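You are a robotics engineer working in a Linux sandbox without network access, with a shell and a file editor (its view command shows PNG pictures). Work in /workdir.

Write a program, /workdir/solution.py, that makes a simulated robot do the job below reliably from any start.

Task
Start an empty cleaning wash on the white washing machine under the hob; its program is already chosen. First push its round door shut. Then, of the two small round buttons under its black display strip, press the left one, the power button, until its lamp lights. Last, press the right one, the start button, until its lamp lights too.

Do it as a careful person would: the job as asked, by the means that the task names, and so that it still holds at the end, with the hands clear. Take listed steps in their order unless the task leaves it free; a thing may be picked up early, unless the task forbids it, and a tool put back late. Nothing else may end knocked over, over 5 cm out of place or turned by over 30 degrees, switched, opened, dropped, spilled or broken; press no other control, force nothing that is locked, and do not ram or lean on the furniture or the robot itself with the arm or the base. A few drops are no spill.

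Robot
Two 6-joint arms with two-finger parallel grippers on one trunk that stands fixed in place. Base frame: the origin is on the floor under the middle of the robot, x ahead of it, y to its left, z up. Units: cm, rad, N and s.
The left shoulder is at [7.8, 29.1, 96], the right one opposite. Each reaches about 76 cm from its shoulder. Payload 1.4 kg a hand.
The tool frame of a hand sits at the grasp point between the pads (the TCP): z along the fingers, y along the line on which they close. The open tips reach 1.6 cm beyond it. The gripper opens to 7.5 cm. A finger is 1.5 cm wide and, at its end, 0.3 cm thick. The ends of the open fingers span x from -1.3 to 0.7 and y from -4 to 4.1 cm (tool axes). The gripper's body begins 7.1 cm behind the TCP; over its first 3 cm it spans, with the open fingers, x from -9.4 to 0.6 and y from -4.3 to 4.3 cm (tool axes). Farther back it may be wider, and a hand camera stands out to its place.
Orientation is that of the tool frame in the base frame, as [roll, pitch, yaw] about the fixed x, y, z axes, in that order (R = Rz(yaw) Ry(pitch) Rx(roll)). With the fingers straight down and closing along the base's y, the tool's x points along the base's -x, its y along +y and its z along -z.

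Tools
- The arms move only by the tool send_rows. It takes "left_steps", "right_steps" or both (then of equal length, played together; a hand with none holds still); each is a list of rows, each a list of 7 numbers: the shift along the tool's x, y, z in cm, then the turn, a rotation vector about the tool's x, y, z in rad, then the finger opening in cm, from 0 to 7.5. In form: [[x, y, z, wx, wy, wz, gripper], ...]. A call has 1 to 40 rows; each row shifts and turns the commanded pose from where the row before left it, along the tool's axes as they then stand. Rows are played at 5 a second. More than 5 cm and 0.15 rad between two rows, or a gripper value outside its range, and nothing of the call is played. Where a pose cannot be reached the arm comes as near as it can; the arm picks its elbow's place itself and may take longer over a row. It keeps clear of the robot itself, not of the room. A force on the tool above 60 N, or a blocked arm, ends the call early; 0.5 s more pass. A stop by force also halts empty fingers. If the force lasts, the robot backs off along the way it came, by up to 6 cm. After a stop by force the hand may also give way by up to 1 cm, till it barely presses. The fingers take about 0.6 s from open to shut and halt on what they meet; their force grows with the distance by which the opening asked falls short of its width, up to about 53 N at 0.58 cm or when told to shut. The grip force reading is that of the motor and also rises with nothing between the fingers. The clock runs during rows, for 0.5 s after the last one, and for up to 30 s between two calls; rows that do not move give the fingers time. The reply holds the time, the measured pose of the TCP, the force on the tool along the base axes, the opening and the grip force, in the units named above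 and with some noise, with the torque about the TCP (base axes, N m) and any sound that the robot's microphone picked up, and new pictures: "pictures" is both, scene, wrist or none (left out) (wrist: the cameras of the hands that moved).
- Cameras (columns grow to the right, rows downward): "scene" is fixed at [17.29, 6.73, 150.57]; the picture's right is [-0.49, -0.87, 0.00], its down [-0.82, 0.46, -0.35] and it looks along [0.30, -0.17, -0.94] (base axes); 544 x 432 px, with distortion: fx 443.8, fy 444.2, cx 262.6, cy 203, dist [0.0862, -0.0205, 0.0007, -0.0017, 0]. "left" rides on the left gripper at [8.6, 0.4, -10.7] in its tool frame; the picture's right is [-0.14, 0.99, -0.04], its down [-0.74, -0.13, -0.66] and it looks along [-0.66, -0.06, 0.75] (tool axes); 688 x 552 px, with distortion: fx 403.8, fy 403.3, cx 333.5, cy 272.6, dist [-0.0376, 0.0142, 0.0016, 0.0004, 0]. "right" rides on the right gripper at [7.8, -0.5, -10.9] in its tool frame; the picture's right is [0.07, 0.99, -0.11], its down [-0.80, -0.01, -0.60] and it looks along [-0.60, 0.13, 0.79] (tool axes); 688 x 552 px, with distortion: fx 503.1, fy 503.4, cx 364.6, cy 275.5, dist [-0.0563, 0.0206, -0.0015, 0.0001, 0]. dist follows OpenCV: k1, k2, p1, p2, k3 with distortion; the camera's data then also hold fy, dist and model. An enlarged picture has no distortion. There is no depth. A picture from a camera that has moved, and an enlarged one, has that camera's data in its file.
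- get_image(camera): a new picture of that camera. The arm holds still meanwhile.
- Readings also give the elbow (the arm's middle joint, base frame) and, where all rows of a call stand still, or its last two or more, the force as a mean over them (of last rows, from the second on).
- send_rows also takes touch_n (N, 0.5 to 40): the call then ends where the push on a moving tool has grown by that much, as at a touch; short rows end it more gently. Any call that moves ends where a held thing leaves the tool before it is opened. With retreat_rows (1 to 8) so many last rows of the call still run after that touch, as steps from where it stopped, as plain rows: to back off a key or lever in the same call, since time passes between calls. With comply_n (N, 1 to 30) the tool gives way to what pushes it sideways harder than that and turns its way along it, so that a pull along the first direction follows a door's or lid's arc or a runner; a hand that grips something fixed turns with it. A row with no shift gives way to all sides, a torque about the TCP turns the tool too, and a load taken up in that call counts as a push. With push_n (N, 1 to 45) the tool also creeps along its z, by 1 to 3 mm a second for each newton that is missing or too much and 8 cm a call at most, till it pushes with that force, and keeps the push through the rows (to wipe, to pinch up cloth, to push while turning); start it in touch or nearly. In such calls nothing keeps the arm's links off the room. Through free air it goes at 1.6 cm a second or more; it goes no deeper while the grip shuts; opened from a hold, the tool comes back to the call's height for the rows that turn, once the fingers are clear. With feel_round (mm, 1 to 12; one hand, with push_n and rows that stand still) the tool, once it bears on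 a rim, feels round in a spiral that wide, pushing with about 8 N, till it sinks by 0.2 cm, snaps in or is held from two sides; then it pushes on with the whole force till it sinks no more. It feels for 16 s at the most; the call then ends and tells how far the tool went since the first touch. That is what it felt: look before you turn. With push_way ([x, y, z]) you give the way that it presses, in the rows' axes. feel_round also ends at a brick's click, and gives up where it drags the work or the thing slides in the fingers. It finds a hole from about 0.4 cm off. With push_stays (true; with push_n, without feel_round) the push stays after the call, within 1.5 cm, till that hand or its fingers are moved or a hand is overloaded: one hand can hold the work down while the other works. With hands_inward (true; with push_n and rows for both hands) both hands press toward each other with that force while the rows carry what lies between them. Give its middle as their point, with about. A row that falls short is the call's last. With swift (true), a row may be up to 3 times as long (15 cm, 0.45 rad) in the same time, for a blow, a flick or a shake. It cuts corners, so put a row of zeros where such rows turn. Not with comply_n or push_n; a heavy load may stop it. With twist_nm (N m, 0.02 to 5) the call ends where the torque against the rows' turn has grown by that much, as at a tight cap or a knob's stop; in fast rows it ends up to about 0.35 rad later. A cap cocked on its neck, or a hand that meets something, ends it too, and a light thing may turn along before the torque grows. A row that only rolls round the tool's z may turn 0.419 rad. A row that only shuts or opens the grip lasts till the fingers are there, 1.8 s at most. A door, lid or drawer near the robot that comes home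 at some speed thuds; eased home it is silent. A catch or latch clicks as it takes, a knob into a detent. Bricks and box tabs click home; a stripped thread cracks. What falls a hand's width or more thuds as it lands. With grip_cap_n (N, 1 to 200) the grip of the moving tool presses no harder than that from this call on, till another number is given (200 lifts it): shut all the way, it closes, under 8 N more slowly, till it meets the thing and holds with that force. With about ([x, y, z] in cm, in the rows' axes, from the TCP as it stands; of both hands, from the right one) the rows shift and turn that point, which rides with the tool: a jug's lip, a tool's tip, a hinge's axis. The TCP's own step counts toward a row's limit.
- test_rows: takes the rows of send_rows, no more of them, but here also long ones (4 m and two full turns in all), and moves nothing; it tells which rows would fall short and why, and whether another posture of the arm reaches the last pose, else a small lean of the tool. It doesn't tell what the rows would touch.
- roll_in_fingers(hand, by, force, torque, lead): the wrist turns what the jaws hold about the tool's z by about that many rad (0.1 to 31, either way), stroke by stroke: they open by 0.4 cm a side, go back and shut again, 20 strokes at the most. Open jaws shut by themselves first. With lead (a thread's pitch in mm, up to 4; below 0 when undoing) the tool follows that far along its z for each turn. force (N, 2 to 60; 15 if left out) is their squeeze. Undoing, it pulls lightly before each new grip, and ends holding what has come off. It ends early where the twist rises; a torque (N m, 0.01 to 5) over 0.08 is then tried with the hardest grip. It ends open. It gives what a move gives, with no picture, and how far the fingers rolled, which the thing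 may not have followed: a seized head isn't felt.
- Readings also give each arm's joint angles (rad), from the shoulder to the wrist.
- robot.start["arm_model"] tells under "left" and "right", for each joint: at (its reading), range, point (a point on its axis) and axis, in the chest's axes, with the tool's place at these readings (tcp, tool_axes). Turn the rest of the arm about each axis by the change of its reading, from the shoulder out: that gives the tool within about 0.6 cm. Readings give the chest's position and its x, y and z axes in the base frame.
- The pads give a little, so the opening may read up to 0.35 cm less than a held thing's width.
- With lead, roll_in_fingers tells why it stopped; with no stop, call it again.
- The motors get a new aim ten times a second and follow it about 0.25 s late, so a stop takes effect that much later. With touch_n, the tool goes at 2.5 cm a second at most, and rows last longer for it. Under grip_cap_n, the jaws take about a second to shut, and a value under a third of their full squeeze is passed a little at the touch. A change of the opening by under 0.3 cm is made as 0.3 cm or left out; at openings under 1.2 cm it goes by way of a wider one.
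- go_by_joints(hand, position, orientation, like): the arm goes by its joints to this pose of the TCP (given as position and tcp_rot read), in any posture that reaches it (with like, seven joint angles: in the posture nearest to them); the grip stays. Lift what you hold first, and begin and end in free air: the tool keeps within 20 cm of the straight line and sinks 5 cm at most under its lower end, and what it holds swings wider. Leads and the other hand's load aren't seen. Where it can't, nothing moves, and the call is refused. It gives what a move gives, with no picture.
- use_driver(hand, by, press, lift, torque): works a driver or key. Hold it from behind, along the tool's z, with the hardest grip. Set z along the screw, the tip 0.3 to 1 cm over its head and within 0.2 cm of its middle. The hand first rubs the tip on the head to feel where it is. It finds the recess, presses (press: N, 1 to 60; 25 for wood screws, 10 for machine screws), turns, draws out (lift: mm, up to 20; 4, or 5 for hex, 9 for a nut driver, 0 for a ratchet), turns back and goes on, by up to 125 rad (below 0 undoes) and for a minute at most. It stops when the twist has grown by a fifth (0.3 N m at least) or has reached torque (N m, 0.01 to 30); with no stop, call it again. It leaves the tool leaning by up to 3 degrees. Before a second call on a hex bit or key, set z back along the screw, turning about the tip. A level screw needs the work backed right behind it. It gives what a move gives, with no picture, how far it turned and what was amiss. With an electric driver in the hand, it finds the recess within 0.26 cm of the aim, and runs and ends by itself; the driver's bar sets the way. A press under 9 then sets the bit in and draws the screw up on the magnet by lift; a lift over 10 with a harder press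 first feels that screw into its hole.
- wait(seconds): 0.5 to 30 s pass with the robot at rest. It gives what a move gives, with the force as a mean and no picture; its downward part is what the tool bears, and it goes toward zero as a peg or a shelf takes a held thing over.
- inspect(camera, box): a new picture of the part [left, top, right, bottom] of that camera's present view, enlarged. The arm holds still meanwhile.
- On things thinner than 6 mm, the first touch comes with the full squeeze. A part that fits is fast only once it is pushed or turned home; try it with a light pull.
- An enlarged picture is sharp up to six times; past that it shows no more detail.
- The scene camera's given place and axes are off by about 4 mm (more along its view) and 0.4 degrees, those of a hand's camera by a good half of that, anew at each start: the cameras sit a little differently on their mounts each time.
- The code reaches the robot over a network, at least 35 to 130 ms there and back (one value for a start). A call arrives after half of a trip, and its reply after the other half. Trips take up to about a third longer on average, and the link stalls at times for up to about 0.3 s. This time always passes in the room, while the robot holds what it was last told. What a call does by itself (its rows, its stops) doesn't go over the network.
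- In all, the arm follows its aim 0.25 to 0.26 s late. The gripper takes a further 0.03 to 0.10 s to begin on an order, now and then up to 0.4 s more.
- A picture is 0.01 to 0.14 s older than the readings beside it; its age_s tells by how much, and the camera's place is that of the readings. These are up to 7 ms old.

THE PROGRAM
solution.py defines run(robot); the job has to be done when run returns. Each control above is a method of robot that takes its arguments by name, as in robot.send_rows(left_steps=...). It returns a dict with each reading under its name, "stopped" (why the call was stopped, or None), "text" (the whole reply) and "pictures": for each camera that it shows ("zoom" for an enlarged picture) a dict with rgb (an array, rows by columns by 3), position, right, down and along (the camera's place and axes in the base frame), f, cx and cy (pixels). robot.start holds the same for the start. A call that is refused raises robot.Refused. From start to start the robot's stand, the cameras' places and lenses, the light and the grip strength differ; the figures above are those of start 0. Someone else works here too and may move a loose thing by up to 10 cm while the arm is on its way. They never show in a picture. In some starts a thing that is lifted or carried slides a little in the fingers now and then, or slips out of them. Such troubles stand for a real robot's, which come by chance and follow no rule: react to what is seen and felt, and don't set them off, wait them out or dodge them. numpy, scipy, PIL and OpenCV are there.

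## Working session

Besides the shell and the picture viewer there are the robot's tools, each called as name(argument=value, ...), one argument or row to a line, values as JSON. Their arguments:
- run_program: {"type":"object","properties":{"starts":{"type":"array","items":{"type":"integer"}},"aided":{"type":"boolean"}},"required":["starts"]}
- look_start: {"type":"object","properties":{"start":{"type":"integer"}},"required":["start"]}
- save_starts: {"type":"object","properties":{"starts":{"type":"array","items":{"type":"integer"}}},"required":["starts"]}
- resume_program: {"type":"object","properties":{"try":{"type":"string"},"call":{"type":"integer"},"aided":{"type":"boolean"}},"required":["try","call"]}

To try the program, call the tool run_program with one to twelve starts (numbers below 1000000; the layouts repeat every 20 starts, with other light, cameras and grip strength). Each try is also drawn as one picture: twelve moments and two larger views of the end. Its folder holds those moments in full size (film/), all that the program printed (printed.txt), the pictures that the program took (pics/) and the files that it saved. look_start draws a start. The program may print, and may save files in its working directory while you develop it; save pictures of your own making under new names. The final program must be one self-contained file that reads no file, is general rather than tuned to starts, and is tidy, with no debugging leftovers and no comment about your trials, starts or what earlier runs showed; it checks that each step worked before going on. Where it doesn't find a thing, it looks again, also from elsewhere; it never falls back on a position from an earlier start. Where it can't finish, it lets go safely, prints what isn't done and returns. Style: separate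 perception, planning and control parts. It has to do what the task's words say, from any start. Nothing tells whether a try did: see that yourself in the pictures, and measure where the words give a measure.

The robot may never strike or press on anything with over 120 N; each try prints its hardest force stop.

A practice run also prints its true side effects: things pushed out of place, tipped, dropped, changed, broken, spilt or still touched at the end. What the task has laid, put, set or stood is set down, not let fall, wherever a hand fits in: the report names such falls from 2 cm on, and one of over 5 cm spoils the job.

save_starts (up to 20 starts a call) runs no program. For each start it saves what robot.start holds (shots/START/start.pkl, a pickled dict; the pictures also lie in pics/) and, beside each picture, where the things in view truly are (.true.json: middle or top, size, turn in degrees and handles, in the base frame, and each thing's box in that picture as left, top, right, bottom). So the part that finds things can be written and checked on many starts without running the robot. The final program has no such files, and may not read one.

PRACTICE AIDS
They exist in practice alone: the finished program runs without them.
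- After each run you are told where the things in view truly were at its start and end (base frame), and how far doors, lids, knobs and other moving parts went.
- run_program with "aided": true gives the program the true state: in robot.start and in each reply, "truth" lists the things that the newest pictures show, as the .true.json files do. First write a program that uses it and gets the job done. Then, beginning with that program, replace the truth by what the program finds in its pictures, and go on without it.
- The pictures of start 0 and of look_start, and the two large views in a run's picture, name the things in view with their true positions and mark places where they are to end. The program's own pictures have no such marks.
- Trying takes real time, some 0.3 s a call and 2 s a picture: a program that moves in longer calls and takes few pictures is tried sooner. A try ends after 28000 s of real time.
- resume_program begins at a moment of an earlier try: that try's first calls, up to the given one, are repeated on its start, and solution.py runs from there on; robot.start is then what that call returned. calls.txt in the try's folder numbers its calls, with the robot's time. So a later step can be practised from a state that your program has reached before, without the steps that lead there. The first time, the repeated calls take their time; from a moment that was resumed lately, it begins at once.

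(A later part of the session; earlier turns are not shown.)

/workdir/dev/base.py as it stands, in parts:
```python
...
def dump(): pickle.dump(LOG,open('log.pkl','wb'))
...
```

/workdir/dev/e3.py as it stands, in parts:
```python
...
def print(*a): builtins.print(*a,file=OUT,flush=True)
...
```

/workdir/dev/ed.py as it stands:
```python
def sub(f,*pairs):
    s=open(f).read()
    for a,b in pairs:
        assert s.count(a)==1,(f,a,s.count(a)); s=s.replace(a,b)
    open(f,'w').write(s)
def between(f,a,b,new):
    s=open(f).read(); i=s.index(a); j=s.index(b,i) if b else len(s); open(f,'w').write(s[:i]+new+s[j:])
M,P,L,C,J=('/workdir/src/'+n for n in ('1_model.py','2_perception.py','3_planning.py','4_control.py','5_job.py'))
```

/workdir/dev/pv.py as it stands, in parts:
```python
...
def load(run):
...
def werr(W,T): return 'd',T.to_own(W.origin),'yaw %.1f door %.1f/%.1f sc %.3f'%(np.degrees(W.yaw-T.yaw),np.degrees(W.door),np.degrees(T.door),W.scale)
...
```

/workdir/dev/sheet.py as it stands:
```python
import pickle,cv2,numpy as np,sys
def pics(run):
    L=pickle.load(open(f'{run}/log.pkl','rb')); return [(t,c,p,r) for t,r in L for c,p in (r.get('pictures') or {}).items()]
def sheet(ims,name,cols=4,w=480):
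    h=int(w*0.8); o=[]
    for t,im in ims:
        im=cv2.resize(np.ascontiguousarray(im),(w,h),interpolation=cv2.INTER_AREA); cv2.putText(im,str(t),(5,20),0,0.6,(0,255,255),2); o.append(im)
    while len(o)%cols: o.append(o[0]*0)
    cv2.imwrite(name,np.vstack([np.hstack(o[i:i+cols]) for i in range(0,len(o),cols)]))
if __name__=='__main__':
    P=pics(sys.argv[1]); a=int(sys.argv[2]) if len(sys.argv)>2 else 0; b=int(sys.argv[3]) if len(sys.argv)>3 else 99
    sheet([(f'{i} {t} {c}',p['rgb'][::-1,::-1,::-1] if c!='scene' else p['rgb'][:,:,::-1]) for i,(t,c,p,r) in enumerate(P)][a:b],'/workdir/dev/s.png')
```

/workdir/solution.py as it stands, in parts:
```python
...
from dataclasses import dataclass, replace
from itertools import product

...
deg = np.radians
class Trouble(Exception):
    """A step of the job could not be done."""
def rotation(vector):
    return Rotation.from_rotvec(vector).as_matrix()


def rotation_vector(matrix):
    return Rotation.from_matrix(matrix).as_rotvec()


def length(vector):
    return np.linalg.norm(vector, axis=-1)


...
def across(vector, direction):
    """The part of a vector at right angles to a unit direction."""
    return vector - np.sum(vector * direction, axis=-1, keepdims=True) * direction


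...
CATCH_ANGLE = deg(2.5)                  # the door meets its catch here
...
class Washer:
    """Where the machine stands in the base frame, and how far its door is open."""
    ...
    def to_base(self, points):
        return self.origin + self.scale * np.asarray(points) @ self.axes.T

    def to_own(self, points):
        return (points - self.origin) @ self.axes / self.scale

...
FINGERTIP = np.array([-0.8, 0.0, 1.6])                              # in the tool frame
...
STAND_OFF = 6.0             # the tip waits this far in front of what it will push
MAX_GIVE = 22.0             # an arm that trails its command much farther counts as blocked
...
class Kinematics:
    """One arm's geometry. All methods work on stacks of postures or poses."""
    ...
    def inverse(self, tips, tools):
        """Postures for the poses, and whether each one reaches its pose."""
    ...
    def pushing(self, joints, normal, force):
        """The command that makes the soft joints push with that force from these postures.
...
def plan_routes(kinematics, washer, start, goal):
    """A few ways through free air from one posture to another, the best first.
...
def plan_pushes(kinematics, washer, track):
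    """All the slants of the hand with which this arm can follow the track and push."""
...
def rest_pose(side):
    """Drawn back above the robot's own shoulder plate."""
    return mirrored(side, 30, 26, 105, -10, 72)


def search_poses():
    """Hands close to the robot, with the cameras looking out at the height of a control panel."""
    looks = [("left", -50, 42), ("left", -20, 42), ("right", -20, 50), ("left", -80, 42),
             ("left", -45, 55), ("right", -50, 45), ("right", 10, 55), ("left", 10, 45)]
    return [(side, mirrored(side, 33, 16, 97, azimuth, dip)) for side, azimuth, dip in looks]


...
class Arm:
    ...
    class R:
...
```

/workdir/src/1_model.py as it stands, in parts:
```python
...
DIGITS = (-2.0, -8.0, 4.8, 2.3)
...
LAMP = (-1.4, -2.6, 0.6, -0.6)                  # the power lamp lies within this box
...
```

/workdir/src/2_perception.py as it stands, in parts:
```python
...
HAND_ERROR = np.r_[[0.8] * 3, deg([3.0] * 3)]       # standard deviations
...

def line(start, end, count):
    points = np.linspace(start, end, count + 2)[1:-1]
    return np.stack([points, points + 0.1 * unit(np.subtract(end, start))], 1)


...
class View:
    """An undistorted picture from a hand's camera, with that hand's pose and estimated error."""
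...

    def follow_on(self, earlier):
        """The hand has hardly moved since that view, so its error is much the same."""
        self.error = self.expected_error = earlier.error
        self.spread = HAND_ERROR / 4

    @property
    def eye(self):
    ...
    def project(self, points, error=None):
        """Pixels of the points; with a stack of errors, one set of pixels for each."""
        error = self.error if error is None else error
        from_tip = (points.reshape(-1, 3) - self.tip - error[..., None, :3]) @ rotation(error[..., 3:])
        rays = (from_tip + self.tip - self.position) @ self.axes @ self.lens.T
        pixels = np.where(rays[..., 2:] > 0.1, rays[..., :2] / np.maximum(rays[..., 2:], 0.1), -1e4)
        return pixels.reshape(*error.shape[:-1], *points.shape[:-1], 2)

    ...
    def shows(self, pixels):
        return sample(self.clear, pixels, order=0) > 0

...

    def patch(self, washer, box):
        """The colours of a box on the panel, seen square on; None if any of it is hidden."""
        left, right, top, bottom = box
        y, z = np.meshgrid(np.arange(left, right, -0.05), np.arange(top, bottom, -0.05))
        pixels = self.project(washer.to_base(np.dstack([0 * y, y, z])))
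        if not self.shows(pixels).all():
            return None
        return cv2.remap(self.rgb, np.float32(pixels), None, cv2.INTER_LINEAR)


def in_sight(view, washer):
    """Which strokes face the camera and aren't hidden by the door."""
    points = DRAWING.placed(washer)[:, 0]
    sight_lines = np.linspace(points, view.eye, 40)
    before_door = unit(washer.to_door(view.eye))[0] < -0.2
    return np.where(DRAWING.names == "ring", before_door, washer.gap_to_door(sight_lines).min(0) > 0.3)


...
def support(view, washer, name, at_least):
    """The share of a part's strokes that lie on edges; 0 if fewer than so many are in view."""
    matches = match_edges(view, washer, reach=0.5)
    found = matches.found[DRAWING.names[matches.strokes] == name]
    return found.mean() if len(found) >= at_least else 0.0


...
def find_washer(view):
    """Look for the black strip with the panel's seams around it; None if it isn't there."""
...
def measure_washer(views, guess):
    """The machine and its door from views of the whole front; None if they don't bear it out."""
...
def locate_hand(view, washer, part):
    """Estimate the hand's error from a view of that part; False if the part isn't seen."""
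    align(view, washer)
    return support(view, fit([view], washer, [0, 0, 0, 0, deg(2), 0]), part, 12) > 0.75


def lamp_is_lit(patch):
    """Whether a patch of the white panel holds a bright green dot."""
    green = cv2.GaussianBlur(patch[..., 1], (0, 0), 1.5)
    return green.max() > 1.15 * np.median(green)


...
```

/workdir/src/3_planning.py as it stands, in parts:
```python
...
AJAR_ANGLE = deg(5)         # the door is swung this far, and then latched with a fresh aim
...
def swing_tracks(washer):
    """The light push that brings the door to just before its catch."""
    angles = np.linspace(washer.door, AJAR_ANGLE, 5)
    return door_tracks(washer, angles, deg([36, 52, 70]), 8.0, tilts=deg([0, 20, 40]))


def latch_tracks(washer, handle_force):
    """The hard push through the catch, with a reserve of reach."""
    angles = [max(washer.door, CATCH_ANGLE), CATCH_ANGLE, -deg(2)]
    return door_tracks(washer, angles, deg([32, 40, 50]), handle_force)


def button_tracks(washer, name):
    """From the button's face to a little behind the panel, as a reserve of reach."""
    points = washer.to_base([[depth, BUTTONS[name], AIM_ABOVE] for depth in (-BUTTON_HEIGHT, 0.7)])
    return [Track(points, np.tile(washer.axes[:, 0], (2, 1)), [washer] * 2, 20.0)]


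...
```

```bash
cd /workdir && cat > src/4_control.py <<'E'
# ======================================================================================
# Control
# ======================================================================================

class Arm:
    """Moves one arm with its fingers shut, and keeps track of the pose that it was told."""

    def __init__(self, robot, side):
        self.robot, self.side = robot, side
        self.kinematics = Kinematics(robot.start, side)
        self.reading = robot.start
        self.aim = self.pose
        self.camera = View(robot.start["pictures"][side], *self.pose)
        self.clicked = False

    @property
    def pose(self):
        tool = Rotation.from_euler("xyz", self.reading[f"{self.side}_tcp_rot"]).as_matrix()
        return self.reading[f"{self.side}_position"] + tool @ FINGERTIP, tool

    @property
    def tip(self):
        return self.pose[0]

    @property
    def joints(self):
        return np.array(self.reading[f"{self.side}_joint angles"])

    def look(self):
        return View(self.robot.get_image(camera=self.side)["pictures"][self.side], *self.pose)

    def _rows(self, poses, step, turn):
        rows = []
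        for (tip, tool), (next_tip, next_tool) in zip([self.aim] + poses, poses):
            shift = next_tip - tip - (next_tool - tool) @ FINGERTIP
            twist = rotation_vector(tool.T @ next_tool)
            count = int(max(length(shift) / step, length(twist) / turn)) + 1
            for i in range(count):
                along_tool = shift @ tool @ rotation(twist * i / count)
                rows.append([*(np.r_[along_tool, twist] / count).tolist(), 0.0])
        return rows

    def can_follow(self, poses):
        try:
            reply = self.robot.test_rows(**{f"{self.side}_steps": self._rows(poses, 50.0, 1.0)})
        except self.robot.Refused:
            return False
        return "would fall short" not in reply["text"]

    def follow(self, poses, step, settle=0):
        """Go through the poses, so many cm a row. A move that is cut short is Trouble."""
        rows = self._rows(poses, step, 0.1) + [[0.0] * 7] * settle
        for first in range(0, len(rows), 40):
            self.reading = self.robot.send_rows(**{f"{self.side}_steps": rows[first:first + 40]})
            self.clicked |= "click" in str(self.reading.get("heard"))
            if self.reading["stopped"] or "out of reach" in self.reading["text"]:
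                self.aim = self.pose
                raise Trouble(self.reading["stopped"] or f"the {self.side} hand fell short")
        self.aim = poses[-1]

    def take_posture(self, washer, posture, then=()):
        """Go to a posture through free air, if the poses in `then` are in reach from there."""
        for route in plan_routes(self.kinematics, washer, self.joints, posture):
            if self.can_follow(route + list(then)):
                self.follow(route, step=3.0, settle=2)
                return True
        return False

    def go_to(self, washer, pose):
        """Go to a pose through free air; False if no way leads there."""
        if length(pose[0] - self.aim[0]) < 0.2 and np.allclose(pose[1], self.aim[1], atol=0.02):
            return True
        postures, reached = self.kinematics.inverse(pose[0][None], pose[1][None])
        return reached[0] and self.take_posture(washer, postures[0])

    def shift(self, by, step=0.6):
        self.follow([(self.aim[0] + by, self.aim[1])], step, settle=1)

    def close_in(self, point, normal, gap):
        """Bring the tip to that gap in front of a point, making up for the joints' lag."""
        self.shift(point - gap * normal - self.tip)

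    def press(self, point, normal, beyond, force):
        """Press on a point until something clicks, with that force at most. True if it did."""
        self.clicked = False
        self.close_in(point, normal, 1.2)
        self._touch(point, normal, beyond)
        self._bear_down(normal, np.arange(8, force + 1, 4))
        return self.clicked

    def _touch(self, point, normal, beyond):
        """Creep toward a point until a click, or until the tip stays behind its command."""
        free_lag = (self.aim[0] - self.tip) @ normal
        while not self.clicked and (self.aim[0] - self.tip) @ normal < free_lag + 0.45:
            if (self.tip - point) @ normal > beyond:
                raise Trouble("the fingertip met nothing")
            correction = np.clip(0.5 * across(point - self.tip, normal), -0.15, 0.15)
            self.shift(0.25 * normal + correction)

    def _bear_down(self, normal, forces):
        """Push harder and harder until a click, a slip or the end of the arm's range."""
        first_touch = self.tip
        for force in forces:
            if self.clicked or length(across(self.tip - first_touch, normal)) > 2.0:
                return
            command, = self.kinematics.poses(self.kinematics.pushing(self.joints[None], normal, force))
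            if length(command[0] - self.tip) > MAX_GIVE or not self.can_follow([command]):
                return
            if (command[0] - self.aim[0]) @ normal > 0:
                self.follow([command], step=0.7, settle=2)

    def back_off(self, normal, waiting_pose):
        """Take the load off the joints, leave the surface squarely and return to that pose."""
        tip, tool = self.pose
        self.follow([(tip, tool), (tip - 2.0 * normal, tool), waiting_pose], step=1.0, settle=2)


E
cat > src/5_job.py <<'E'
# ======================================================================================
# The job
# ======================================================================================

ATTEMPTS = 4


class Job:
    def __init__(self, robot):
        self.robot = robot
        self.arms = {side: Arm(robot, side) for side in ("right", "left")}
        self.working_arm = self.arms["left"]
        self.washer = None
        self.catch_heard = False

    # Moving

    def draw_back(self, but=None):
        for arm in self.arms.values():
            if arm is not but:
                arm.go_to(self.washer, rest_pose(arm.side))

    def hand_over_to(self, side):
        self.working_arm = self.arms[side]
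        self.draw_back(but=self.working_arm)
        return self.working_arm

    def working_arm_first(self):
        return sorted(self.arms.values(), key=lambda arm: arm is not self.working_arm)

    def approach(self, tracks, attempt):
        """Bring the best placed arm before one of the tracks; at every second attempt the other."""
        pushes = sorted((push for arm in self.arms.values() for track in tracks
                         for push in plan_pushes(arm.kinematics, track)), key=lambda push: push.cost)
        if attempt % 2:
            pushes = sorted(pushes, key=lambda push: push.side == pushes[0].side)
        for push in pushes:
            arm = self.hand_over_to(push.side)
            if arm.take_posture(self.washer, push.postures[0], arm.kinematics.poses(push.postures[1:])):
                return arm, push
        raise Trouble("neither arm reaches it")

    # Looking

    def look(self, arm, planner, washer, attempt):
        for posture in planner(arm.kinematics, arm.joints, arm.camera, washer, attempt):
            if arm.take_posture(washer, posture):
                return arm.look()
        return None

    def find_machine(self):
        for arm in self.arms.values():
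            arm.follow([rest_pose(arm.side)], step=3.0)
        for side, pose in search_poses():
            arm = self.hand_over_to(side)
            guess = find_washer(arm.look()) if arm.go_to(None, pose) else None
            if guess and self.survey(replace(guess, door=deg(20))):
                return
        raise Trouble("the washing machine was not found")

    def survey(self, guess):
        """Measure the machine and its door with both hands' cameras. True if that worked."""
        for attempt in range(3):
            views = [self.look(arm, survey_looks, guess, attempt) for arm in self.working_arm_first()]
            washer = any(views) and measure_washer([view for view in views if view], guess)
            if washer:
                self.washer = washer
                return True
        return False

    def door_angle(self):
        if not self.survey(self.washer):
            raise Trouble("the door is not in view")
        return self.washer.door

    def look_at_panel(self):
        for arm, attempt in product(self.working_arm_first(), range(2)):
            view = self.look(self.hand_over_to(arm.side), panel_looks, self.washer, attempt)
            if view and locate_hand(view, self.washer, "strip") and shows_display(view, self.washer):
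                return view
        raise Trouble("the display is not in view")

    def take_aim(self, arm, part, normal):
        """A view of that part of the machine which tells where the fingertip really is."""
        for _ in range(3):
            view = arm.look()
            if locate_hand(view, self.washer, part):
                return view
            arm.shift(-1.5 * normal)
        raise Trouble(f"the {part} is not where it was seen")

    # The steps and their checks

    def shut_door(self, attempt):
        if self.washer.door > 2 * AJAR_ANGLE:
            self.swing_door(attempt)
            if self.door_angle() > 2 * AJAR_ANGLE:
                raise Trouble("the door did not swing to")
        self.latch_door(attempt)

    def swing_door(self, attempt):
        arm, push = self.approach(swing_tracks(self.washer), attempt)
        offset = self.take_aim(arm, "ring", push.track.normals[0]).error[:3]
        poses = [(tip - offset, tool) for tip, tool in arm.kinematics.poses(push.postures[1:-1])]
        try:
            arm.follow(poses, step=1.0)
            self.washer = push.track.washers[-1]
        finally:
            arm.shift(-STAND_OFF * push.track.normals[-1], step=1.5)

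    def latch_door(self, attempt):
        arm, push = self.approach(latch_tracks(self.washer, 30 if attempt % 2 else 42), attempt)
        normal, waiting_pose = push.track.normals[1], arm.aim
        door, catch, _ = push.track.points - self.take_aim(arm, "ring", normal).error[:3]
        try:
            arm.close_in(door, normal, 2.5)
            self.catch_heard = arm.press(catch, normal, beyond=4.0, force=52)
        finally:
            arm.back_off(normal, waiting_pose)

    def door_is_shut(self):
        return self.door_angle() < CATCH_ANGLE * (0.8 if self.catch_heard else 0.3)

    def press_button(self, name, attempt):
        arm, push = self.approach(button_tracks(self.washer, name), attempt)
        normal, button, waiting_pose = push.track.normals[0], push.track.points[0], arm.aim
        view = self.take_aim(arm, "strip", normal)
        try:
            for gap in (3.5, 2.2):
                arm.close_in(button - view.error[:3], normal, gap)
            closer = arm.look().following(view)
            if locate_hand(closer, self.washer, "strip"):
                view = closer
            arm.press(button - view.error[:3], normal, beyond=1.5, force=16 + 8 * attempt)
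            self.robot.wait(seconds=0.5 + attempt)
        finally:
            arm.back_off(normal, waiting_pose)

    def power_is_on(self):
        return lamp_is_lit(self.look_at_panel(), self.washer)

    def wash_is_running(self):
        """A running wash counts its time down on the display."""
        first = self.look_at_panel()
        for _ in range(4):
            self.robot.wait(seconds=2.5)
            if digits_differ(first, self.working_arm.look().following(first), self.washer):
                return True
        return False

    def carry_out(self, step, has_worked):
        """A second press undoes the first, so a step is only repeated if it is seen to have failed."""
        for attempt in range(ATTEMPTS):
            try:
                step(attempt)
            except (Trouble, self.robot.Refused) as trouble:
                print(f"Attempt broken off: {trouble}.")
            if has_worked():
                return
        raise Trouble(f"no success in {ATTEMPTS} attempts")


def run(robot):
    job = Job(robot)
    to_do = {"shut the door": (job.shut_door, job.door_is_shut),
             "switch the power on": (partial(job.press_button, "power"), job.power_is_on),
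             "start the wash": (partial(job.press_button, "start"), job.wash_is_running)}
    try:
        job.find_machine()
        for name in list(to_do):
            job.carry_out(*to_do[name])
            del to_do[name]
        print("The door is shut, the power lamp is lit and the display is counting down.")
    except (Trouble, robot.Refused) as trouble:
        print(f"Not done: {', '.join(to_do)} ({trouble}).")
    try:
        job.draw_back()
    except (Trouble, robot.Refused) as trouble:
        print(f"The hands are not fully drawn back ({trouble}).")
E
cat > dev/spy.py <<'E'


import pickle,time
LOG=[]; TAG=['']; OUT=open('out.txt','w'); SPY=[None]
np.set_printoptions(precision=2,suppress=True,linewidth=200)
def note(*a): print(*a,file=OUT,flush=True)
def tr(r): return {t['name']:t for t in r.get('truth') or []}
class Spy:
    def __init__(s,r): s.r=r; s.start=r.start; s.Refused=r.Refused; LOG.append(('start',r.start)); s.T=tr(r.start); s.job=None; SPY[0]=s
    def __getattr__(s,n):
        def f(**kw):
            r=getattr(s.r,n)(**kw); s.T.update(tr(r))
            if n!='test_rows': LOG.append((TAG[0],r))
            elif 'fall short' in r['text']: note('   test:',r['text'][:130])
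            if n=='send_rows':
                h='left' if 'left_steps' in kw else 'right'; W=s.job.washer or Washer(np.zeros(3),0.); R=Rotation.from_euler('xyz',r[h+'_tcp_rot']).as_matrix()
                note(TAG[0],h,r['time'],W.to_own(r[h+'_position']+R@FINGERTIP),'F',(r.get(h+'_mean force',r[h+'_force'])@W.axes).round(),r.get('heard') or '',r['stopped'] or '',[s.T.get('washing machine '+x,{}).get('now') for x in ('door','power button','start button')] if s.T else '')
            return r
        return f
def tagged(cls,name):
    g=getattr(cls,name)
    def f(self,*a,**k):
        old=TAG[0]; TAG[0]=name+('_'+a[0] if a and isinstance(a[0],str) else '')
        if cls is Job: SPY[0].job=self
        try: r=g(self,*a,**k)
        finally: TAG[0]=old
        if r is not None: note('*',name,r)
        return r
    setattr(cls,name,f)
for n in 'find_machine survey swing_door latch_door press_button power_is_on wash_is_running door_is_shut'.split(): tagged(Job,n)
for n in '_touch _bear_down'.split(): tagged(Arm,n)
def verr(v): return np.r_[v.error[:3],np.degrees(v.error[3:])]
def wtxt(W): return W and f'{W.origin} yaw {np.degrees(W.yaw):.1f} door {np.degrees(W.door):.2f} scale {W.scale:.3f}'
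def logged(name,txt):
    g=globals()[name]
    def f(*a):
        r=g(*a); note('*',name,*txt(r,*a)); return r
    globals()[name]=f
logged('find_washer',lambda r,v:(wtxt(r),))
logged('measure_washer',lambda r,V,g:(wtxt(r),*[(verr(v),[round(float(support(v,r,n,1)),2) for n in ('strip','ring')]) for v in V if r]))
logged('locate_hand',lambda r,v,W,p:(TAG[0],r,verr(v),round(support(v,W,p,1),2)))
_run=run
def run(robot):
    try: _run(Spy(robot))
    finally: pickle.dump(LOG,open('log.pkl','wb'))
E
cat > dev/build.sh <<'E'
cd /workdir; cat src/[1-5]_*.py "$@" > solution.py; python3 -m py_compile solution.py && wc -l solution.py; rm -rf __pycache__
E
python3 - <<'E'
import sys; sys.path.insert(0,'dev')
from ed import *
sub(M,("from itertools","from functools import partial\nfrom itertools"))
sub(P,("def follow_on(","def following("),("        self.spread = HAND_ERROR / 4\n","        self.spread = HAND_ERROR / 4\n        return self\n"))
between(P,"    def patch(self","def in_sight",'''    def patch(self, washer, box):
        """The colours of a box on the panel, seen square on."""
        pixels = np.float32(self.project(washer.to_base(grid(box))))
        return cv2.GaussianBlur(cv2.remap(self.rgb, pixels, None, cv2.INTER_LINEAR), (0, 0), 1.5)


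''')
sub(P,("def line(",'''def grid(box):
    left, right, top, bottom = box
    y, z = np.meshgrid(np.arange(left, right, -0.05), np.arange(top, bottom, -0.05))
    return np.dstack([0 * y, y, z])


def line('''))
between(P,"def lamp_is_lit",None,'''def shows_display(view, washer):
    return all(view.shows(view.project(washer.to_base(grid(box)))).all() for box in (LAMP, DIGITS))


def digits_glow(view, washer):
    """How brightly each spot of the display glows, from 0 to 1."""
    return np.clip((view.patch(washer, DIGITS)[..., 0] - 60) / 120, 0, 1)


def lamp_is_lit(view, washer):
    """The lamp is a green dot on the white panel; the display lights up with it."""
    green = view.patch(washer, LAMP)[..., 1]
    return green.max() > 1.25 * np.median(green) or digits_glow(view, washer).mean() > 0.1


def digits_differ(first, second, washer):
    change = np.abs(digits_glow(first, washer) - digits_glow(second, washer))
    return np.mean(change > 0.5) > 0.003


''')
E
cat > dev/t4.py <<'E'
from pv import *
ims=[]
for run in sys.argv[1:]:
    D=[d for d in load(run) if d[1]!='scene']; g=None
    for i,(t,c,p,h,T) in enumerate(D):
        if t in('search','find_machine'):
            g=find_washer(View(p,*h)); print(run,'find',*(werr(g,T) if g else ())); g=g and replace(g,door=deg(20))
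    S=[d for d in D if d[0]=='survey']
    for a,b in zip(S[::2],S[1::2]):
        V=[View(d[2],*d[3]) for d in (a,b)]; t0=time.time(); W=measure_washer(V,g)
        print('   survey %.1fs'%(time.time()-t0),*(werr(W,a[4]) if W else ()),*[verr(v) for v in V],[round(float(support(v,W,n,1)),2) for v in V for n in ('strip','ring') if W]); g=W or g
    for t,c,p,h,T in D:
        if t.startswith(('latch','power','start_')):
            v=View(p,*h); part='ring' if t.startswith('latch') else 'strip'; W=replace(g,door=T.door); ok=locate_hand(v,W,part)
            print('  ',t,ok,verr(v),W.to_own(v.tip+v.error[:3]),round(support(v,W,part,1),2))
E
python3 dev/t4.py runs/009_start0 runs/009_start18 runs/009_start2; sh dev/build.sh dev/spy.py
```

```text
runs/009_start0 find d [ 0.17 -0.22 -1.42] yaw -0.3 door 0.0/30.0 sc 1.000
   survey 1.7s d [-0.12 -0.36 -0.42] yaw -0.9 door 30.0/30.0 sc 0.999 [-0.15 -0.21 -0.18 -4.31 -1.32  1.64] [ 0.15  0.17  0.22 -0.2  -1.96 -0.94] [1.0, 0.0, 1.0, 1.0]
   survey 1.5s d [-0.14 -0.31 -0.46] yaw -0.9 door 5.4/5.3 sc 0.999 [-0.12 -0.17 -0.2  -4.34 -1.28  1.64] [ 0.11  0.17  0.21 -0.17 -1.95 -0.85] [1.0, 0.81, 1.0, 1.0]
   survey 1.6s d [-0.08 -0.51 -0.51] yaw -1.2 door -0.0/-0.0 sc 0.999 [-0.29 -0.15 -0.18 -4.38 -1.3   1.41] [ 0.18  0.11  0.11 -0.16 -1.98 -1.11] [1.0, 0.83, 1.0, 1.0]
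   latch True [-0.16 -0.34 -0.09 -5.4   0.51 -1.74] [-13.86   0.26 -21.4 ] 1.0
   latched True [-0.25 -0.35 -0.09 -5.39  0.57 -1.71] [-13.96  -0.11 -22.19] 1.0
   power_far True [-0.96  0.07  0.47  0.16 -0.82 -0.66] [-7.18  0.18  1.07] 1.0
   power_near True [-1.06 -0.09  0.38  0.19 -1.02 -0.99] [-2.54 -0.32  0.55] 1.0
   power_held True [-1.05 -0.07  0.4   0.28 -1.04 -1.02] [-0.37 -0.16  0.56] 1.0
   power_after True [-1.22 -0.16  0.38  0.17 -0.81 -0.98] [-7.36 -0.82 -0.51] 1.0
   start_far True [-1.12  0.1   0.35 -0.15 -0.72 -0.3 ] [ -7.28 -10.61  -0.31] 1.0
   start_near True [-1.33 -0.14  0.36 -0.24 -0.75 -0.59] [ -2.62 -11.12   0.73] 1.0
   start_held True [-1.41 -0.22  0.35 -0.27 -0.56 -0.51] [ -0.3  -11.11   0.5 ] 1.0
   start_after True [-1.14  0.14  0.34 -0.04 -0.59 -0.37] [ -7.49 -10.55  -0.54] 1.0
runs/009_start18 find d [-0.91 -2.53 -0.15] yaw -3.5 door 0.0/30.0 sc 1.000
   survey 1.6s d [-0.48 -0.81  0.24] yaw -1.6 door 29.9/30.0 sc 0.997 [-0.33 -0.48  0.19 -1.19  2.63  0.43] [ 0.33  0.49 -0.17  0.52  1.44  2.11] [1.0, 0.0, 1.0, 1.0]
   survey 1.7s d [-0.58 -0.9   0.22] yaw -1.8 door 3.9/3.9 sc 0.997 [-0.38 -0.5   0.09 -1.14  2.71  0.25] [ 0.38  0.49 -0.1   0.65  1.35  1.96] [1.0, 1.0, 1.0, 1.0]
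   survey 1.8s d [-0.55 -0.9   0.19] yaw -1.8 door -0.1/-0.0 sc 0.997 [-0.42 -0.45  0.12 -1.2   2.66  0.26] [ 0.41  0.45 -0.12  0.7   1.38  1.93] [1.0, 1.0, 1.0, 1.0]
   latch True [ 0.37 -0.63 -0.22 -4.01  3.35 -0.94] [-11.76   0.7  -22.46] 1.0
   latched True [ 0.2  -0.38 -0.21 -4.27  3.53 -1.25] [-11.87  -0.08 -23.15] 1.0
   power_far True [-0.42 -0.11 -0.18 -0.53  3.89  0.04] [-6.02  0.44 -0.49] 1.0
   power_near True [-0.63 -0.35 -0.19 -0.74  4.07  0.27] [-1.57  0.11 -0.61] 1.0
   power_held True [-0.05  0.07 -0.4  -0.91  3.96 -0.09] [ 0.43  1.2  -0.93] 1.0
   power_after True [-0.57 -0.32 -0.28 -1.    3.69  0.28] [-6.33  0.18 -1.83] 1.0
   start_far True [-0.56  0.15 -0.17  0.13  4.03  0.15] [ -6.43 -10.04  -1.21] 1.0
   start_near True [-0.87  0.02 -0.18  0.06  3.5  -1.17] [ -1.67 -10.34  -0.62] 1.0
   start_held True [-1.28 -0.15 -0.39 -0.04  3.58 -1.56] [  0.31 -10.59  -0.96] 1.0
   start_after True [-0.59  0.05 -0.18 -0.05  4.16  0.5 ] [-6.21 -9.93 -1.73] 1.0
runs/009_start2 find d [-0.27  0.84  1.08] yaw 2.4 door 0.0/30.0 sc 1.000
   survey 1.7s d [-0.14 -0.05  0.23] yaw 0.5 door 30.2/30.0 sc 0.997 [ 0.23 -0.39  0.41 -1.59 -2.75  0.34] [-0.22  0.39 -0.42  1.63  1.78 -2.17] [1.0, 0.0, 1.0, 1.0]
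1059 solution.py
```

run_program(
  starts=[2,18,1,3],
  aided=true,
)

```text
start 2: the program ran to its end; ended at 253 s after 150 calls; force stops 0; side effects: none; picture: runs/012_start2/film.png
truly, at the start (base frame, cm): washing machine door middle [45.7, 20.3, 43.4], turned to 30.0 degrees (shut 0.0, open 130.0); washing machine power button middle [57.8, 2.8, 75.3], slid to -0.0 (shut 0.0, open 0.2); washing machine start button middle [57.8, -7.7, 75.3], slid to -0.0 (shut 0.0, open 0.2); washing machine program dial middle [56.9, 18.3, 76.9], turned to 90.0 degrees (shut 0.0, open 315.0); seaside fridge magnet middle [65.1, -27.7, 65.2], turned -90.0 degrees
truly, at the end (base frame, cm): washing machine door middle [45.7, 20.3, 43.4], turned to 30.0 degrees (shut 0.0, open 130.0); washing machine power button middle [57.8, 2.8, 75.3], slid to -0.0 (shut 0.0, open 0.2); washing machine start button middle [57.8, -7.7, 75.3], slid to -0.0 (shut 0.0, open 0.2); washing machine program dial middle [56.9, 18.3, 76.9], turned to 90.0 degrees (shut 0.0, open 315.0)
truly, parts that move: washing machine door turns from 0 (shut) to 130 (open) degrees: 30 at the start, 30 to 30 on the way, 30 at the end; washing machine power button slides from 0 (shut) to 2 (open) mm: -0 at the start, -0 to -0 on the way, -0 at the end; washing machine start button slides from 0 (shut) to 2 (open) mm: -0 at the start, -0 to -0 on the way, -0 at the end; washing machine program dial turns from 0 (shut) to 315 (open) degrees: 90 at the start, 90 to 90 on the way, 90 at the end; washing machine soap drawer slides from 0 (shut) to 200 (open) mm: 0 at the start, 0 to 0 on the way, 0 at the end
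Not done: shut the door, switch the power on, start the wash (the washing machine was not found).

start 18: the program ran to its end; ended at 165 s after 101 calls; force stops 0; side effects: none; picture: runs/012_start18/film.png
truly, at the start (base frame, cm): washing machine door middle [52.5, -2.0, 44.1], turned to 30.0 degrees (shut 0.0, open 130.0); washing machine power button middle [46.2, -22.3, 75.9], slid to -0.0 (shut 0.0, open 0.2); washing machine start button middle [37.9, -28.8, 75.9], slid to -0.0 (shut 0.0, open 0.2); quilted pot grip middle [47.8, -39.4, 92.8]; gas hob front left knob middle [57.1, -36.1, 92.9], turned to 0.0 degrees (shut 0.0, open 160.0); washing machine program dial middle [57.8, -12.1, 77.5], turned to 90.0 degrees (shut 0.0, open 315.0); small saucepan middle [68.7, -25.5, 101.3], turned 148.0 degrees
truly, at the end (base frame, cm): washing machine door middle [57.8, -13.1, 44.1], turned to 0.0 degrees (shut 0.0, open 130.0); washing machine power button middle [46.2, -22.3, 75.9], slid to -0.0 (shut 0.0, open 0.2); washing machine start button middle [37.9, -28.8, 75.9], slid to -0.0 (shut 0.0, open 0.2); quilted pot grip middle [47.8, -39.4, 92.8]; microwave door middle [29.7, -58.0, 105.4], turned to 0.0 degrees (shut 0.0, open 95.0); gas hob front left knob middle [57.1, -36.1, 92.9], turned to 0.0 degrees (shut 0.0, open 160.0); gas hob back left knob middle [64.5, -45.6, 92.9], turned to 0.0 degrees (shut 0.0, open 160.0); washing machine program dial middle [57.8, -12.1, 77.5], turned to 90.0 degrees (shut 0.0, open 315.0); small saucepan middle [68.7, -25.5, 101.3], turned 148.0 degrees
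truly, parts that move: washing machine door turns from 0 (shut) to 130 (open) degrees: 30 at the start, 0 to 30 on the way, 0 at the end; washing machine power button slides from 0 (shut) to 2 (open) mm: -0 at the start, -0 to 1 on the way, -0 at the end; washing machine start button slides from 0 (shut) to 2 (open) mm: -0 at the start, -0 to 1.5 on the way, -0 at the end; gas hob front left knob turns from 0 (shut) to 160 (open) degrees: 0 at the start, 0 to 0 on the way, 0 at the end; washing machine program dial turns from 0 (shut) to 315 (open) degrees: 90 at the start, 90 to 90 on the way, 90 at the end; microwave door turns from 0 (shut) to 95 (open) degrees: 0 at the start, 0 to 0 on the way, 0 at the end; gas hob back left knob turns from 0 (shut) to 160 (open) degrees: 0 at the start, 0 to 0 on the way, 0 at the end; washing machine soap drawer slides from 0 (shut) to 200 (open) mm: 0 at the start, 0 to 0 on the way, 0 at the end
The door is shut, the power lamp is lit and the display is counting down.

start 1: the program ran to its end; ended at 169 s after 103 calls; force stops 0; side effects: none; picture: runs/012_start1/film.png
truly, at the start (base frame, cm): washing machine door middle [60.5, 8.7, 44.0], turned to 30.0 degrees (shut 0.0, open 130.0); washing machine power button middle [59.0, -12.5, 75.9], slid to -0.0 (shut 0.0, open 0.2); washing machine start button middle [52.5, -20.7, 75.9], slid to -0.0 (shut 0.0, open 0.2); quilted pot grip middle [64.5, -28.8, 92.8]; seaside fridge magnet middle [45.8, -40.9, 65.8], turned -128.0 degrees; washing machine program dial middle [68.0, 0.1, 77.5], turned to 90.0 degrees (shut 0.0, open 315.0)
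truly, at the end (base frame, cm): washing machine door middle [68.2, -0.9, 44.0], turned to 0.0 degrees (shut 0.0, open 130.0); washing machine power button middle [59.0, -12.5, 75.9], slid to -0.0 (shut 0.0, open 0.2); washing machine start button middle [52.5, -20.7, 75.9], slid to -0.0 (shut 0.0, open 0.2); microwave door middle [51.2, -51.0, 105.4], turned to 0.0 degrees (shut 0.0, open 95.0); quilted pot grip middle [64.5, -28.8, 92.8]
truly, parts that move: washing machine door turns from 0 (shut) to 130 (open) degrees: 30 at the start, 0 to 30 on the way, 0 at the end; washing machine power button slides from 0 (shut) to 2 (open) mm: -0 at the start, -0 to 1.7 on the way, -0 at the end; washing machine start button slides from 0 (shut) to 2 (open) mm: -0 at the start, -0 to 2 on the way, -0 at the end; washing machine program dial turns from 0 (shut) to 315 (open) degrees: 90 at the start, 90 to 90 on the way, 90 at the end; microwave door turns from 0 (shut) to 95 (open) degrees: 0 at the start, 0 to 0 on the way, 0 at the end; microwave power dial turns from 0 (shut) to 180 (open) degrees: 180 at the start, 180 to 180 on the way, 180 at the end; microwave timer dial turns from 0 (shut) to 240 (open) degrees: 0 at the start, 0 to 0 on the way, 0 at the end; washing machine soap drawer slides from 0 (shut) to 200 (open) mm: 0 at the start, 0 to 0 on the way, 0 at the end
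The door is shut, the power lamp is lit and the display is counting down.

start 3: the program ran to its end; ended at 177 s after 106 calls; force stops 0; side effects: none; picture: runs/012_start3/film.png
truly, at the start (base frame, cm): washing machine door middle [55.1, 7.8, 44.9], turned to 30.0 degrees (shut 0.0, open 130.0); washing machine power button middle [52.5, -13.3, 76.8], slid to -0.0 (shut 0.0, open 0.2); washing machine start button middle [45.6, -21.2, 76.8], slid to -0.0 (shut 0.0, open 0.2); quilted pot grip middle [57.2, -29.8, 93.7]; seaside fridge magnet middle [37.8, -41.0, 66.7], turned -131.0 degrees; gas hob front left knob middle [65.8, -24.9, 93.8], turned to 0.0 degrees (shut 0.0, open 160.0); microwave door middle [42.8, -51.4, 106.3], turned to 0.0 degrees (shut 0.0, open 95.0); washing machine program dial middle [62.2, -1.1, 78.4], turned to 90.0 degrees (shut 0.0, open 315.0)
truly, at the end (base frame, cm): washing machine door middle [62.3, -2.2, 44.9], turned to 0.0 degrees (shut 0.0, open 130.0); washing machine power button middle [52.5, -13.3, 76.8], slid to -0.0 (shut 0.0, open 0.2); washing machine start button middle [45.6, -21.2, 76.8], slid to -0.0 (shut 0.0, open 0.2); microwave door middle [42.8, -51.4, 106.3], turned to 0.0 degrees (shut 0.0, open 95.0); quilted pot grip middle [57.2, -29.8, 93.7]; gas hob front left knob middle [65.8, -24.9, 93.8], turned to 0.0 degrees (shut 0.0, open 160.0); seaside fridge magnet middle [37.8, -41.0, 66.7], turned -131.0 degrees
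truly, parts that move: washing machine door turns from 0 (shut) to 130 (open) degrees: 30 at the start, -0 to 30 on the way, 0 at the end; washing machine power button slides from 0 (shut) to 2 (open) mm: -0 at the start, -0 to 1.4 on the way, -0 at the end; washing machine start button slides from 0 (shut) to 2 (open) mm: -0 at the start, -0 to 1.5 on the way, -0 at the end; gas hob front left knob turns from 0 (shut) to 160 (open) degrees: 0 at the start, 0 to 0 on the way, 0 at the end; microwave door turns from 0 (shut) to 95 (open) degrees: 0 at the start, 0 to 0 on the way, 0 at the end; washing machine program dial turns from 0 (shut) to 315 (open) degrees: 90 at the start, 90 to 90 on the way, 90 at the end; microwave timer dial turns from 0 (shut) to 240 (open) degrees: 0 at the start, 0 to 0 on the way, 0 at the end; microwave power dial turns from 0 (shut) to 180 (open) degrees: 180 at the start, 180 to 180 on the way, 180 at the end
The door is shut, the power lamp is lit and the display is counting down.
```

```bash
cd /workdir && head -22 runs/012_start2/out.txt | cut -c1-200; echo; cat runs/012_start18/out.txt | cut -c1-230; python3 dev/sheet.py runs/012_start2 3 11
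```

```text
find_machine right 2.2 [ 30.15 -25.96 104.78] F [-0.  2. -1.]   [30.0, -0.0, -0.0]
find_machine left 3.8 [ 30.08  26.02 104.36] F [ 0. -2. -2.]   [30.0, -0.0, -0.0]
find_machine left 7.7 [33.09 16.12 96.94] F [ 3. -0.  2.]   [30.0, -0.0, -0.0]
* find_washer [57.66  3.78 76.43] yaw 2.6 door 0.00 scale 1.000
survey left 12.1 [30.91 14.96 96.89] F [-2.  1. -3.]   [30.0, -0.0, -0.0]
survey right 16.4 [ 30.81 -15.28 102.94] F [-1. -1. -2.]   [30.0, -0.0, -0.0]
* measure_washer None
survey left 22.2 [ 30.81  23.82 102.83] F [-4. -1. -4.]   [30.0, -0.0, -0.0]
survey right 26.5 [ 31.26 -24.01 102.98] F [2. 1. 1.]   [30.0, -0.0, -0.0]
* measure_washer None
survey left 32.2 [ 30.64  11.21 102.85] F [-3.  3. -3.]   [30.0, -0.0, -0.0]
survey right 36.3 [ 30.65 -11.16 102.94] F [-3. -3. -3.]   [30.0, -0.0, -0.0]
* measure_washer None
* survey False
find_machine right 41.7 [ 30.22 -25.84 105.07] F [2. 0. 2.]   [30.0, -0.0, -0.0]
find_machine left 45.8 [33.01 15.78 96.97] F [ 2. -2.  2.]   [30.0, -0.0, -0.0]
* find_washer [58.43  3.48 76.42] yaw 2.4 door 0.00 scale 1.000
survey left 50.1 [30.88 15.01 96.66] F [ 0.  2. -3.]   [30.0, -0.0, -0.0]
survey right 54.3 [ 30.76 -15.36 102.92] F [-2. -2. -1.]   [30.0, -0.0, -0.0]
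* measure_washer None
survey left 60.6 [ 30.95  23.95 102.92] F [-4. -0. -4.]   [30.0, -0.0, -0.0]
survey right 64.8 [ 31.22 -24.07 102.94] F [1. 1. 1.]   [30.0, -0.0, -0.0]

find_machine right 1.8 [ 30.15 -26.1  104.78] F [-3. -2. -5.]   [30.0, -0.0, -0.0]
find_machine left 4.3 [ 30.05  25.99 104.79] F [2. 0. 1.]   [30.0, -0.0, -0.0]
find_machine left 8.2 [33.18 16.3  97.03] F [4. 1. 2.]   [30.0, -0.0, -0.0]
* find_washer [ 43.84 -23.43  75.93] yaw -55.3 door 0.00 scale 1.000
survey left 12.4 [ 31.01  15.05 108.99] F [-3.  2. -5.]   [30.0, -0.0, -0.0]
survey right 17.8 [ 30.93 -14.99  97.14] F [-2. -2. -2.]   [30.0, -0.0, -0.0]
* measure_washer [ 45.81 -22.72  76.04] yaw -53.1 door 29.99 scale 0.998 (array([ 0.41,  0.53, -0.15,  0.58,  1.09,  2.44]), [1.0, 1.0]) (array([-0.41, -0.55,  0.18, -0.69,  2.56,  0.78]), [1.0, 0.0])
* survey True
swing_door right 25.3 [ -6.94 -14.73  28.64] F [-0.  1. -1.]   [30.0, -0.0, -0.0]
swing_door left 32.3 [-23.77  17.07 -13.07] F [1. 1. 2.]   [30.0, -0.0, -0.0]
* locate_hand swing_door True [ 0.2  -0.62 -0.25  0.8   4.66  0.57] 1.0
swing_door left 37.6 [ -7.38   9.05 -12.68] F [0. 2. 1.]   [5.0, -0.0, -0.0]
swing_door left 39.2 [-13.9    9.19 -14.08] F [ 2.  0. -4.]   [5.0, -0.0, -0.0]
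survey left 46.5 [-38.92  10.85  32.69] F [ 1.  0. -0.]   [5.0, -0.0, -0.0]
survey right 51.8 [-15.04  -7.18  21.11] F [ 0. -1. -1.]   [5.0, -0.0, -0.0]
* measure_washer [ 45.78 -22.72  76.04] yaw -53.3 door 4.95 scale 0.998 (array([ 0.38,  0.52, -0.18,  0.51,  1.08,  2.11]), [1.0, 1.0]) (array([-0.38, -0.51,  0.18, -0.74,  2.68,  0.64]), [1.0, 1.0])
* survey True
latch_door left 57.9 [-48.52  16.43  28.98] F [3. 2. 4.]   [5.0, -0.0, -0.0]
latch_door right 64.4 [-13.85  -0.43 -21.43] F [-0.  0.  2.]   [5.0, -0.0, -0.0]
* locate_hand latch_door True [ 0.55 -0.8  -0.33 -4.14  3.21 -0.59] 1.0
latch_door right 66.5 [-11.35  -0.97 -20.98] F [-2.  1.  2.]   [5.0, -0.0, -0.0]
latch_door right 68.4 [ -8.08  -1.61 -21.41] F [-1. -1.  4.]   [3.8, -0.0, -0.0]
_touch right 69.4 [ -7.85  -1.6  -21.42] F [-2.  1.  2.]   [3.6, -0.0, -0.0]
_touch right 70.4 [ -7.7   -1.56 -21.39] F [-2.  0. -0.]   [3.4, -0.0, -0.0]
_touch right 71.3 [ -7.47  -1.49 -21.41] F [-2.  0.  1.]   [3.1, -0.0, -0.0]
_touch right 72.3 [ -7.2   -1.51 -21.37] F [-1.  0. -0.]   [2.6, -0.0, -0.0]
_touch right 73.3 [ -7.03  -1.47 -21.35] F [-1.  0.  1.]   [2.5, -0.0, -0.0]
_touch right 74.3 [ -6.98  -1.42 -21.38] F [-2. -0.  0.]   [2.5, -0.0, -0.0]
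_touch right 75.2 [ -6.93  -1.41 -21.39] F [-5.  1. -1.]   [2.5, -0.0, -0.0]
_bear_down right 77.1 [ -6.76  -1.79 -21.48] F [-6.  1. -1.]   [2.3, -0.0, -0.0]
_bear_down right 78.7 [ -6.53  -1.94 -21.56] F [-9.  1. -0.]   [2.1, -0.0, -0.0]
_bear_down right 80.5 [ -6.28  -2.04 -21.62] F [-13.   0.   0.]   [1.9, -0.0, -0.0]
_bear_down right 82.1 [ -6.07  -2.15 -21.7 ] F [-16.   1.   1.]   [1.8, -0.0, -0.0]
_bear_down right 83.8 [ -5.55  -2.3  -21.8 ] F [-17.   2.  -0.]   [1.0, -0.0, -0.0]
_bear_down right 85.4 [ -4.76  -2.46 -21.88] F [-19.   4.  -1.] click  [0.0, -0.0, -0.0]
latch_door right 90.4 [-13.47  -1.32 -22.06] F [ 3. -0. -3.]   [-0.0, -0.0, -0.0]
survey right 95.5 [-14.92  -7.33  20.48] F [-0.  0. -2.]   [-0.0, -0.0, -0.0]
survey left 99.7 [-39.21  10.92  32.99] F [-3. -1. -4.]   [-0.0, -0.0, -0.0]
* measure_washer [ 45.74 -22.8   76.02] yaw -53.3 door -0.09 scale 0.998 (array([-0.46, -0.46,  0.14, -0.84,  2.64,  0.87]), [1.0, 1.0]) (array([ 0.46,  0.46, -0.14,  0.57,  1.02,  2.38]), [1.0, 1.0])
* survey True
* door_is_shut True
press_button_power right 106.6 [ -6.89 -14.5   28.8 ] F [-0.  1. -1.]   [-0.0, -0.0, -0.0]
press_button_power left 112.5 [-6.15  0.28  0.9 ] F [1. 1. 2.]   [-0.0, -0.0, -0.0]
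* locate_hand press_button_power True [-0.02 -0.27 -0.25 -0.34  4.1   0.39] 1.0
press_button_power left 114.5 [-4.46  0.09  0.54] F [-5.  1.  3.]   [-0.0, -0.0, -0.0]
press_button_power left 115.8 [-2.77  0.14  0.6 ] F [-5. -0.  4.]   [-0.0, -0.0, -0.0]
* locate_hand press_button_power True [-0.13 -0.32 -0.3  -0.18  4.17  0.27] 1.0
press_button_power left 117.3 [-1.85  0.25  0.71] F [-4. -0.  3.]   [-0.0, -0.0, -0.0]
_touch left 118.3 [-1.6   0.21  0.44] F [-5.  0.  3.]   [-0.0, -0.0, -0.0]
_touch left 119.3 [-1.39  0.26  0.54] F [-3. -0.  3.]   [-0.0, -0.0, -0.0]
_touch left 120.2 [-1.12  0.26  0.56] F [-4. -0.  3.]   [-0.0, -0.0, -0.0]
_touch left 121.2 [-0.92  0.29  0.59] F [-4.  1.  3.]   [-0.0, -0.0, -0.0]
_touch left 122.2 [-0.74  0.31  0.65] F [-4. -0.  3.]   [-0.0, -0.0, -0.0]
_touch left 123.2 [-0.46  0.25  0.69] F [-5.  0.  3.]   [-0.0, -0.0, -0.0]
_touch left 124.1 [-0.25  0.25  0.65] F [-6.  1.  4.] click  [-0.0, 0.1, -0.0]
press_button_power left 128.0 [-6.65  0.13 -0.7 ] F [ 3.  1. -4.]   [-0.0, -0.0, -0.0]
power_is_on left 131.9 [-9.98 -1.88  8.48] F [ 4.  0. -3.]   [-0.0, -0.0, -0.0]
* locate_hand power_is_on True [ 0.09 -0.04 -0.28  0.08  3.22  0.92] 1.0
* power_is_on True
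press_button_start left 136.1 [ -6.62 -10.38   0.57] F [-3.  1.  4.]   [-0.0, -0.0, -0.0]
* locate_hand press_button_start True [-0.19  0.01 -0.17  0.46  4.2   0.01] 1.0
press_button_start left 138.2 [ -3.64 -10.64   0.94] F [-4. -0.  2.]   [-0.0, -0.0, -0.0]
press_button_start left 139.6 [ -2.55 -10.34   0.49] F [-1. -1.  0.]   [-0.0, -0.0, -0.0]
* locate_hand press_button_start True [-0.28 -0.06 -0.27  0.68  4.21 -0.04] 1.0
press_button_start left 141.0 [ -1.5  -10.25   0.6 ] F [-4.  1.  3.]   [-0.0, -0.0, -0.0]
_touch left 142.0 [ -1.36 -10.23   0.56] F [-4.  1.  4.]   [-0.0, -0.0, -0.0]
_touch left 143.0 [ -1.1  -10.28   0.58] F [-5.  0.  4.]   [-0.0, -0.0, -0.0]
_touch left 143.9 [ -0.87 -10.22   0.5 ] F [-5. -1.  3.]   [-0.0, -0.0, -0.0]
_touch left 144.9 [ -0.6  -10.26   0.6 ] F [-5. -1.  3.]   [-0.0, -0.0, -0.0]
_touch left 145.9 [ -0.33 -10.26   0.54] F [-6.  0.  4.]   [-0.0, -0.0, -0.0]
_touch left 146.8 [ -0.05 -10.23   0.6 ] F [-4. -0.  3.]   [-0.0, -0.0, -0.0]
_touch left 147.8 [  0.15 -10.25   0.57] F [-8.  1.  4.] click  [0.0, -0.0, 0.15]
press_button_start left 151.6 [ -6.71 -10.27  -0.74] F [ 4. -0. -5.]   [0.0, -0.0, -0.0]
wash_is_running left 155.8 [-9.93 -2.35  8.59] F [ 5. -1. -2.]   [0.0, -0.0, -0.0]
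* locate_hand wash_is_running True [-0.31 -0.31 -0.19  0.15  3.13  1.33] 1.0
* wash_is_running True
 left 164.8 [-48.69  16.68  28.71] F [ 1.  0. -1.]   [0.0, -0.0, -0.0]
```

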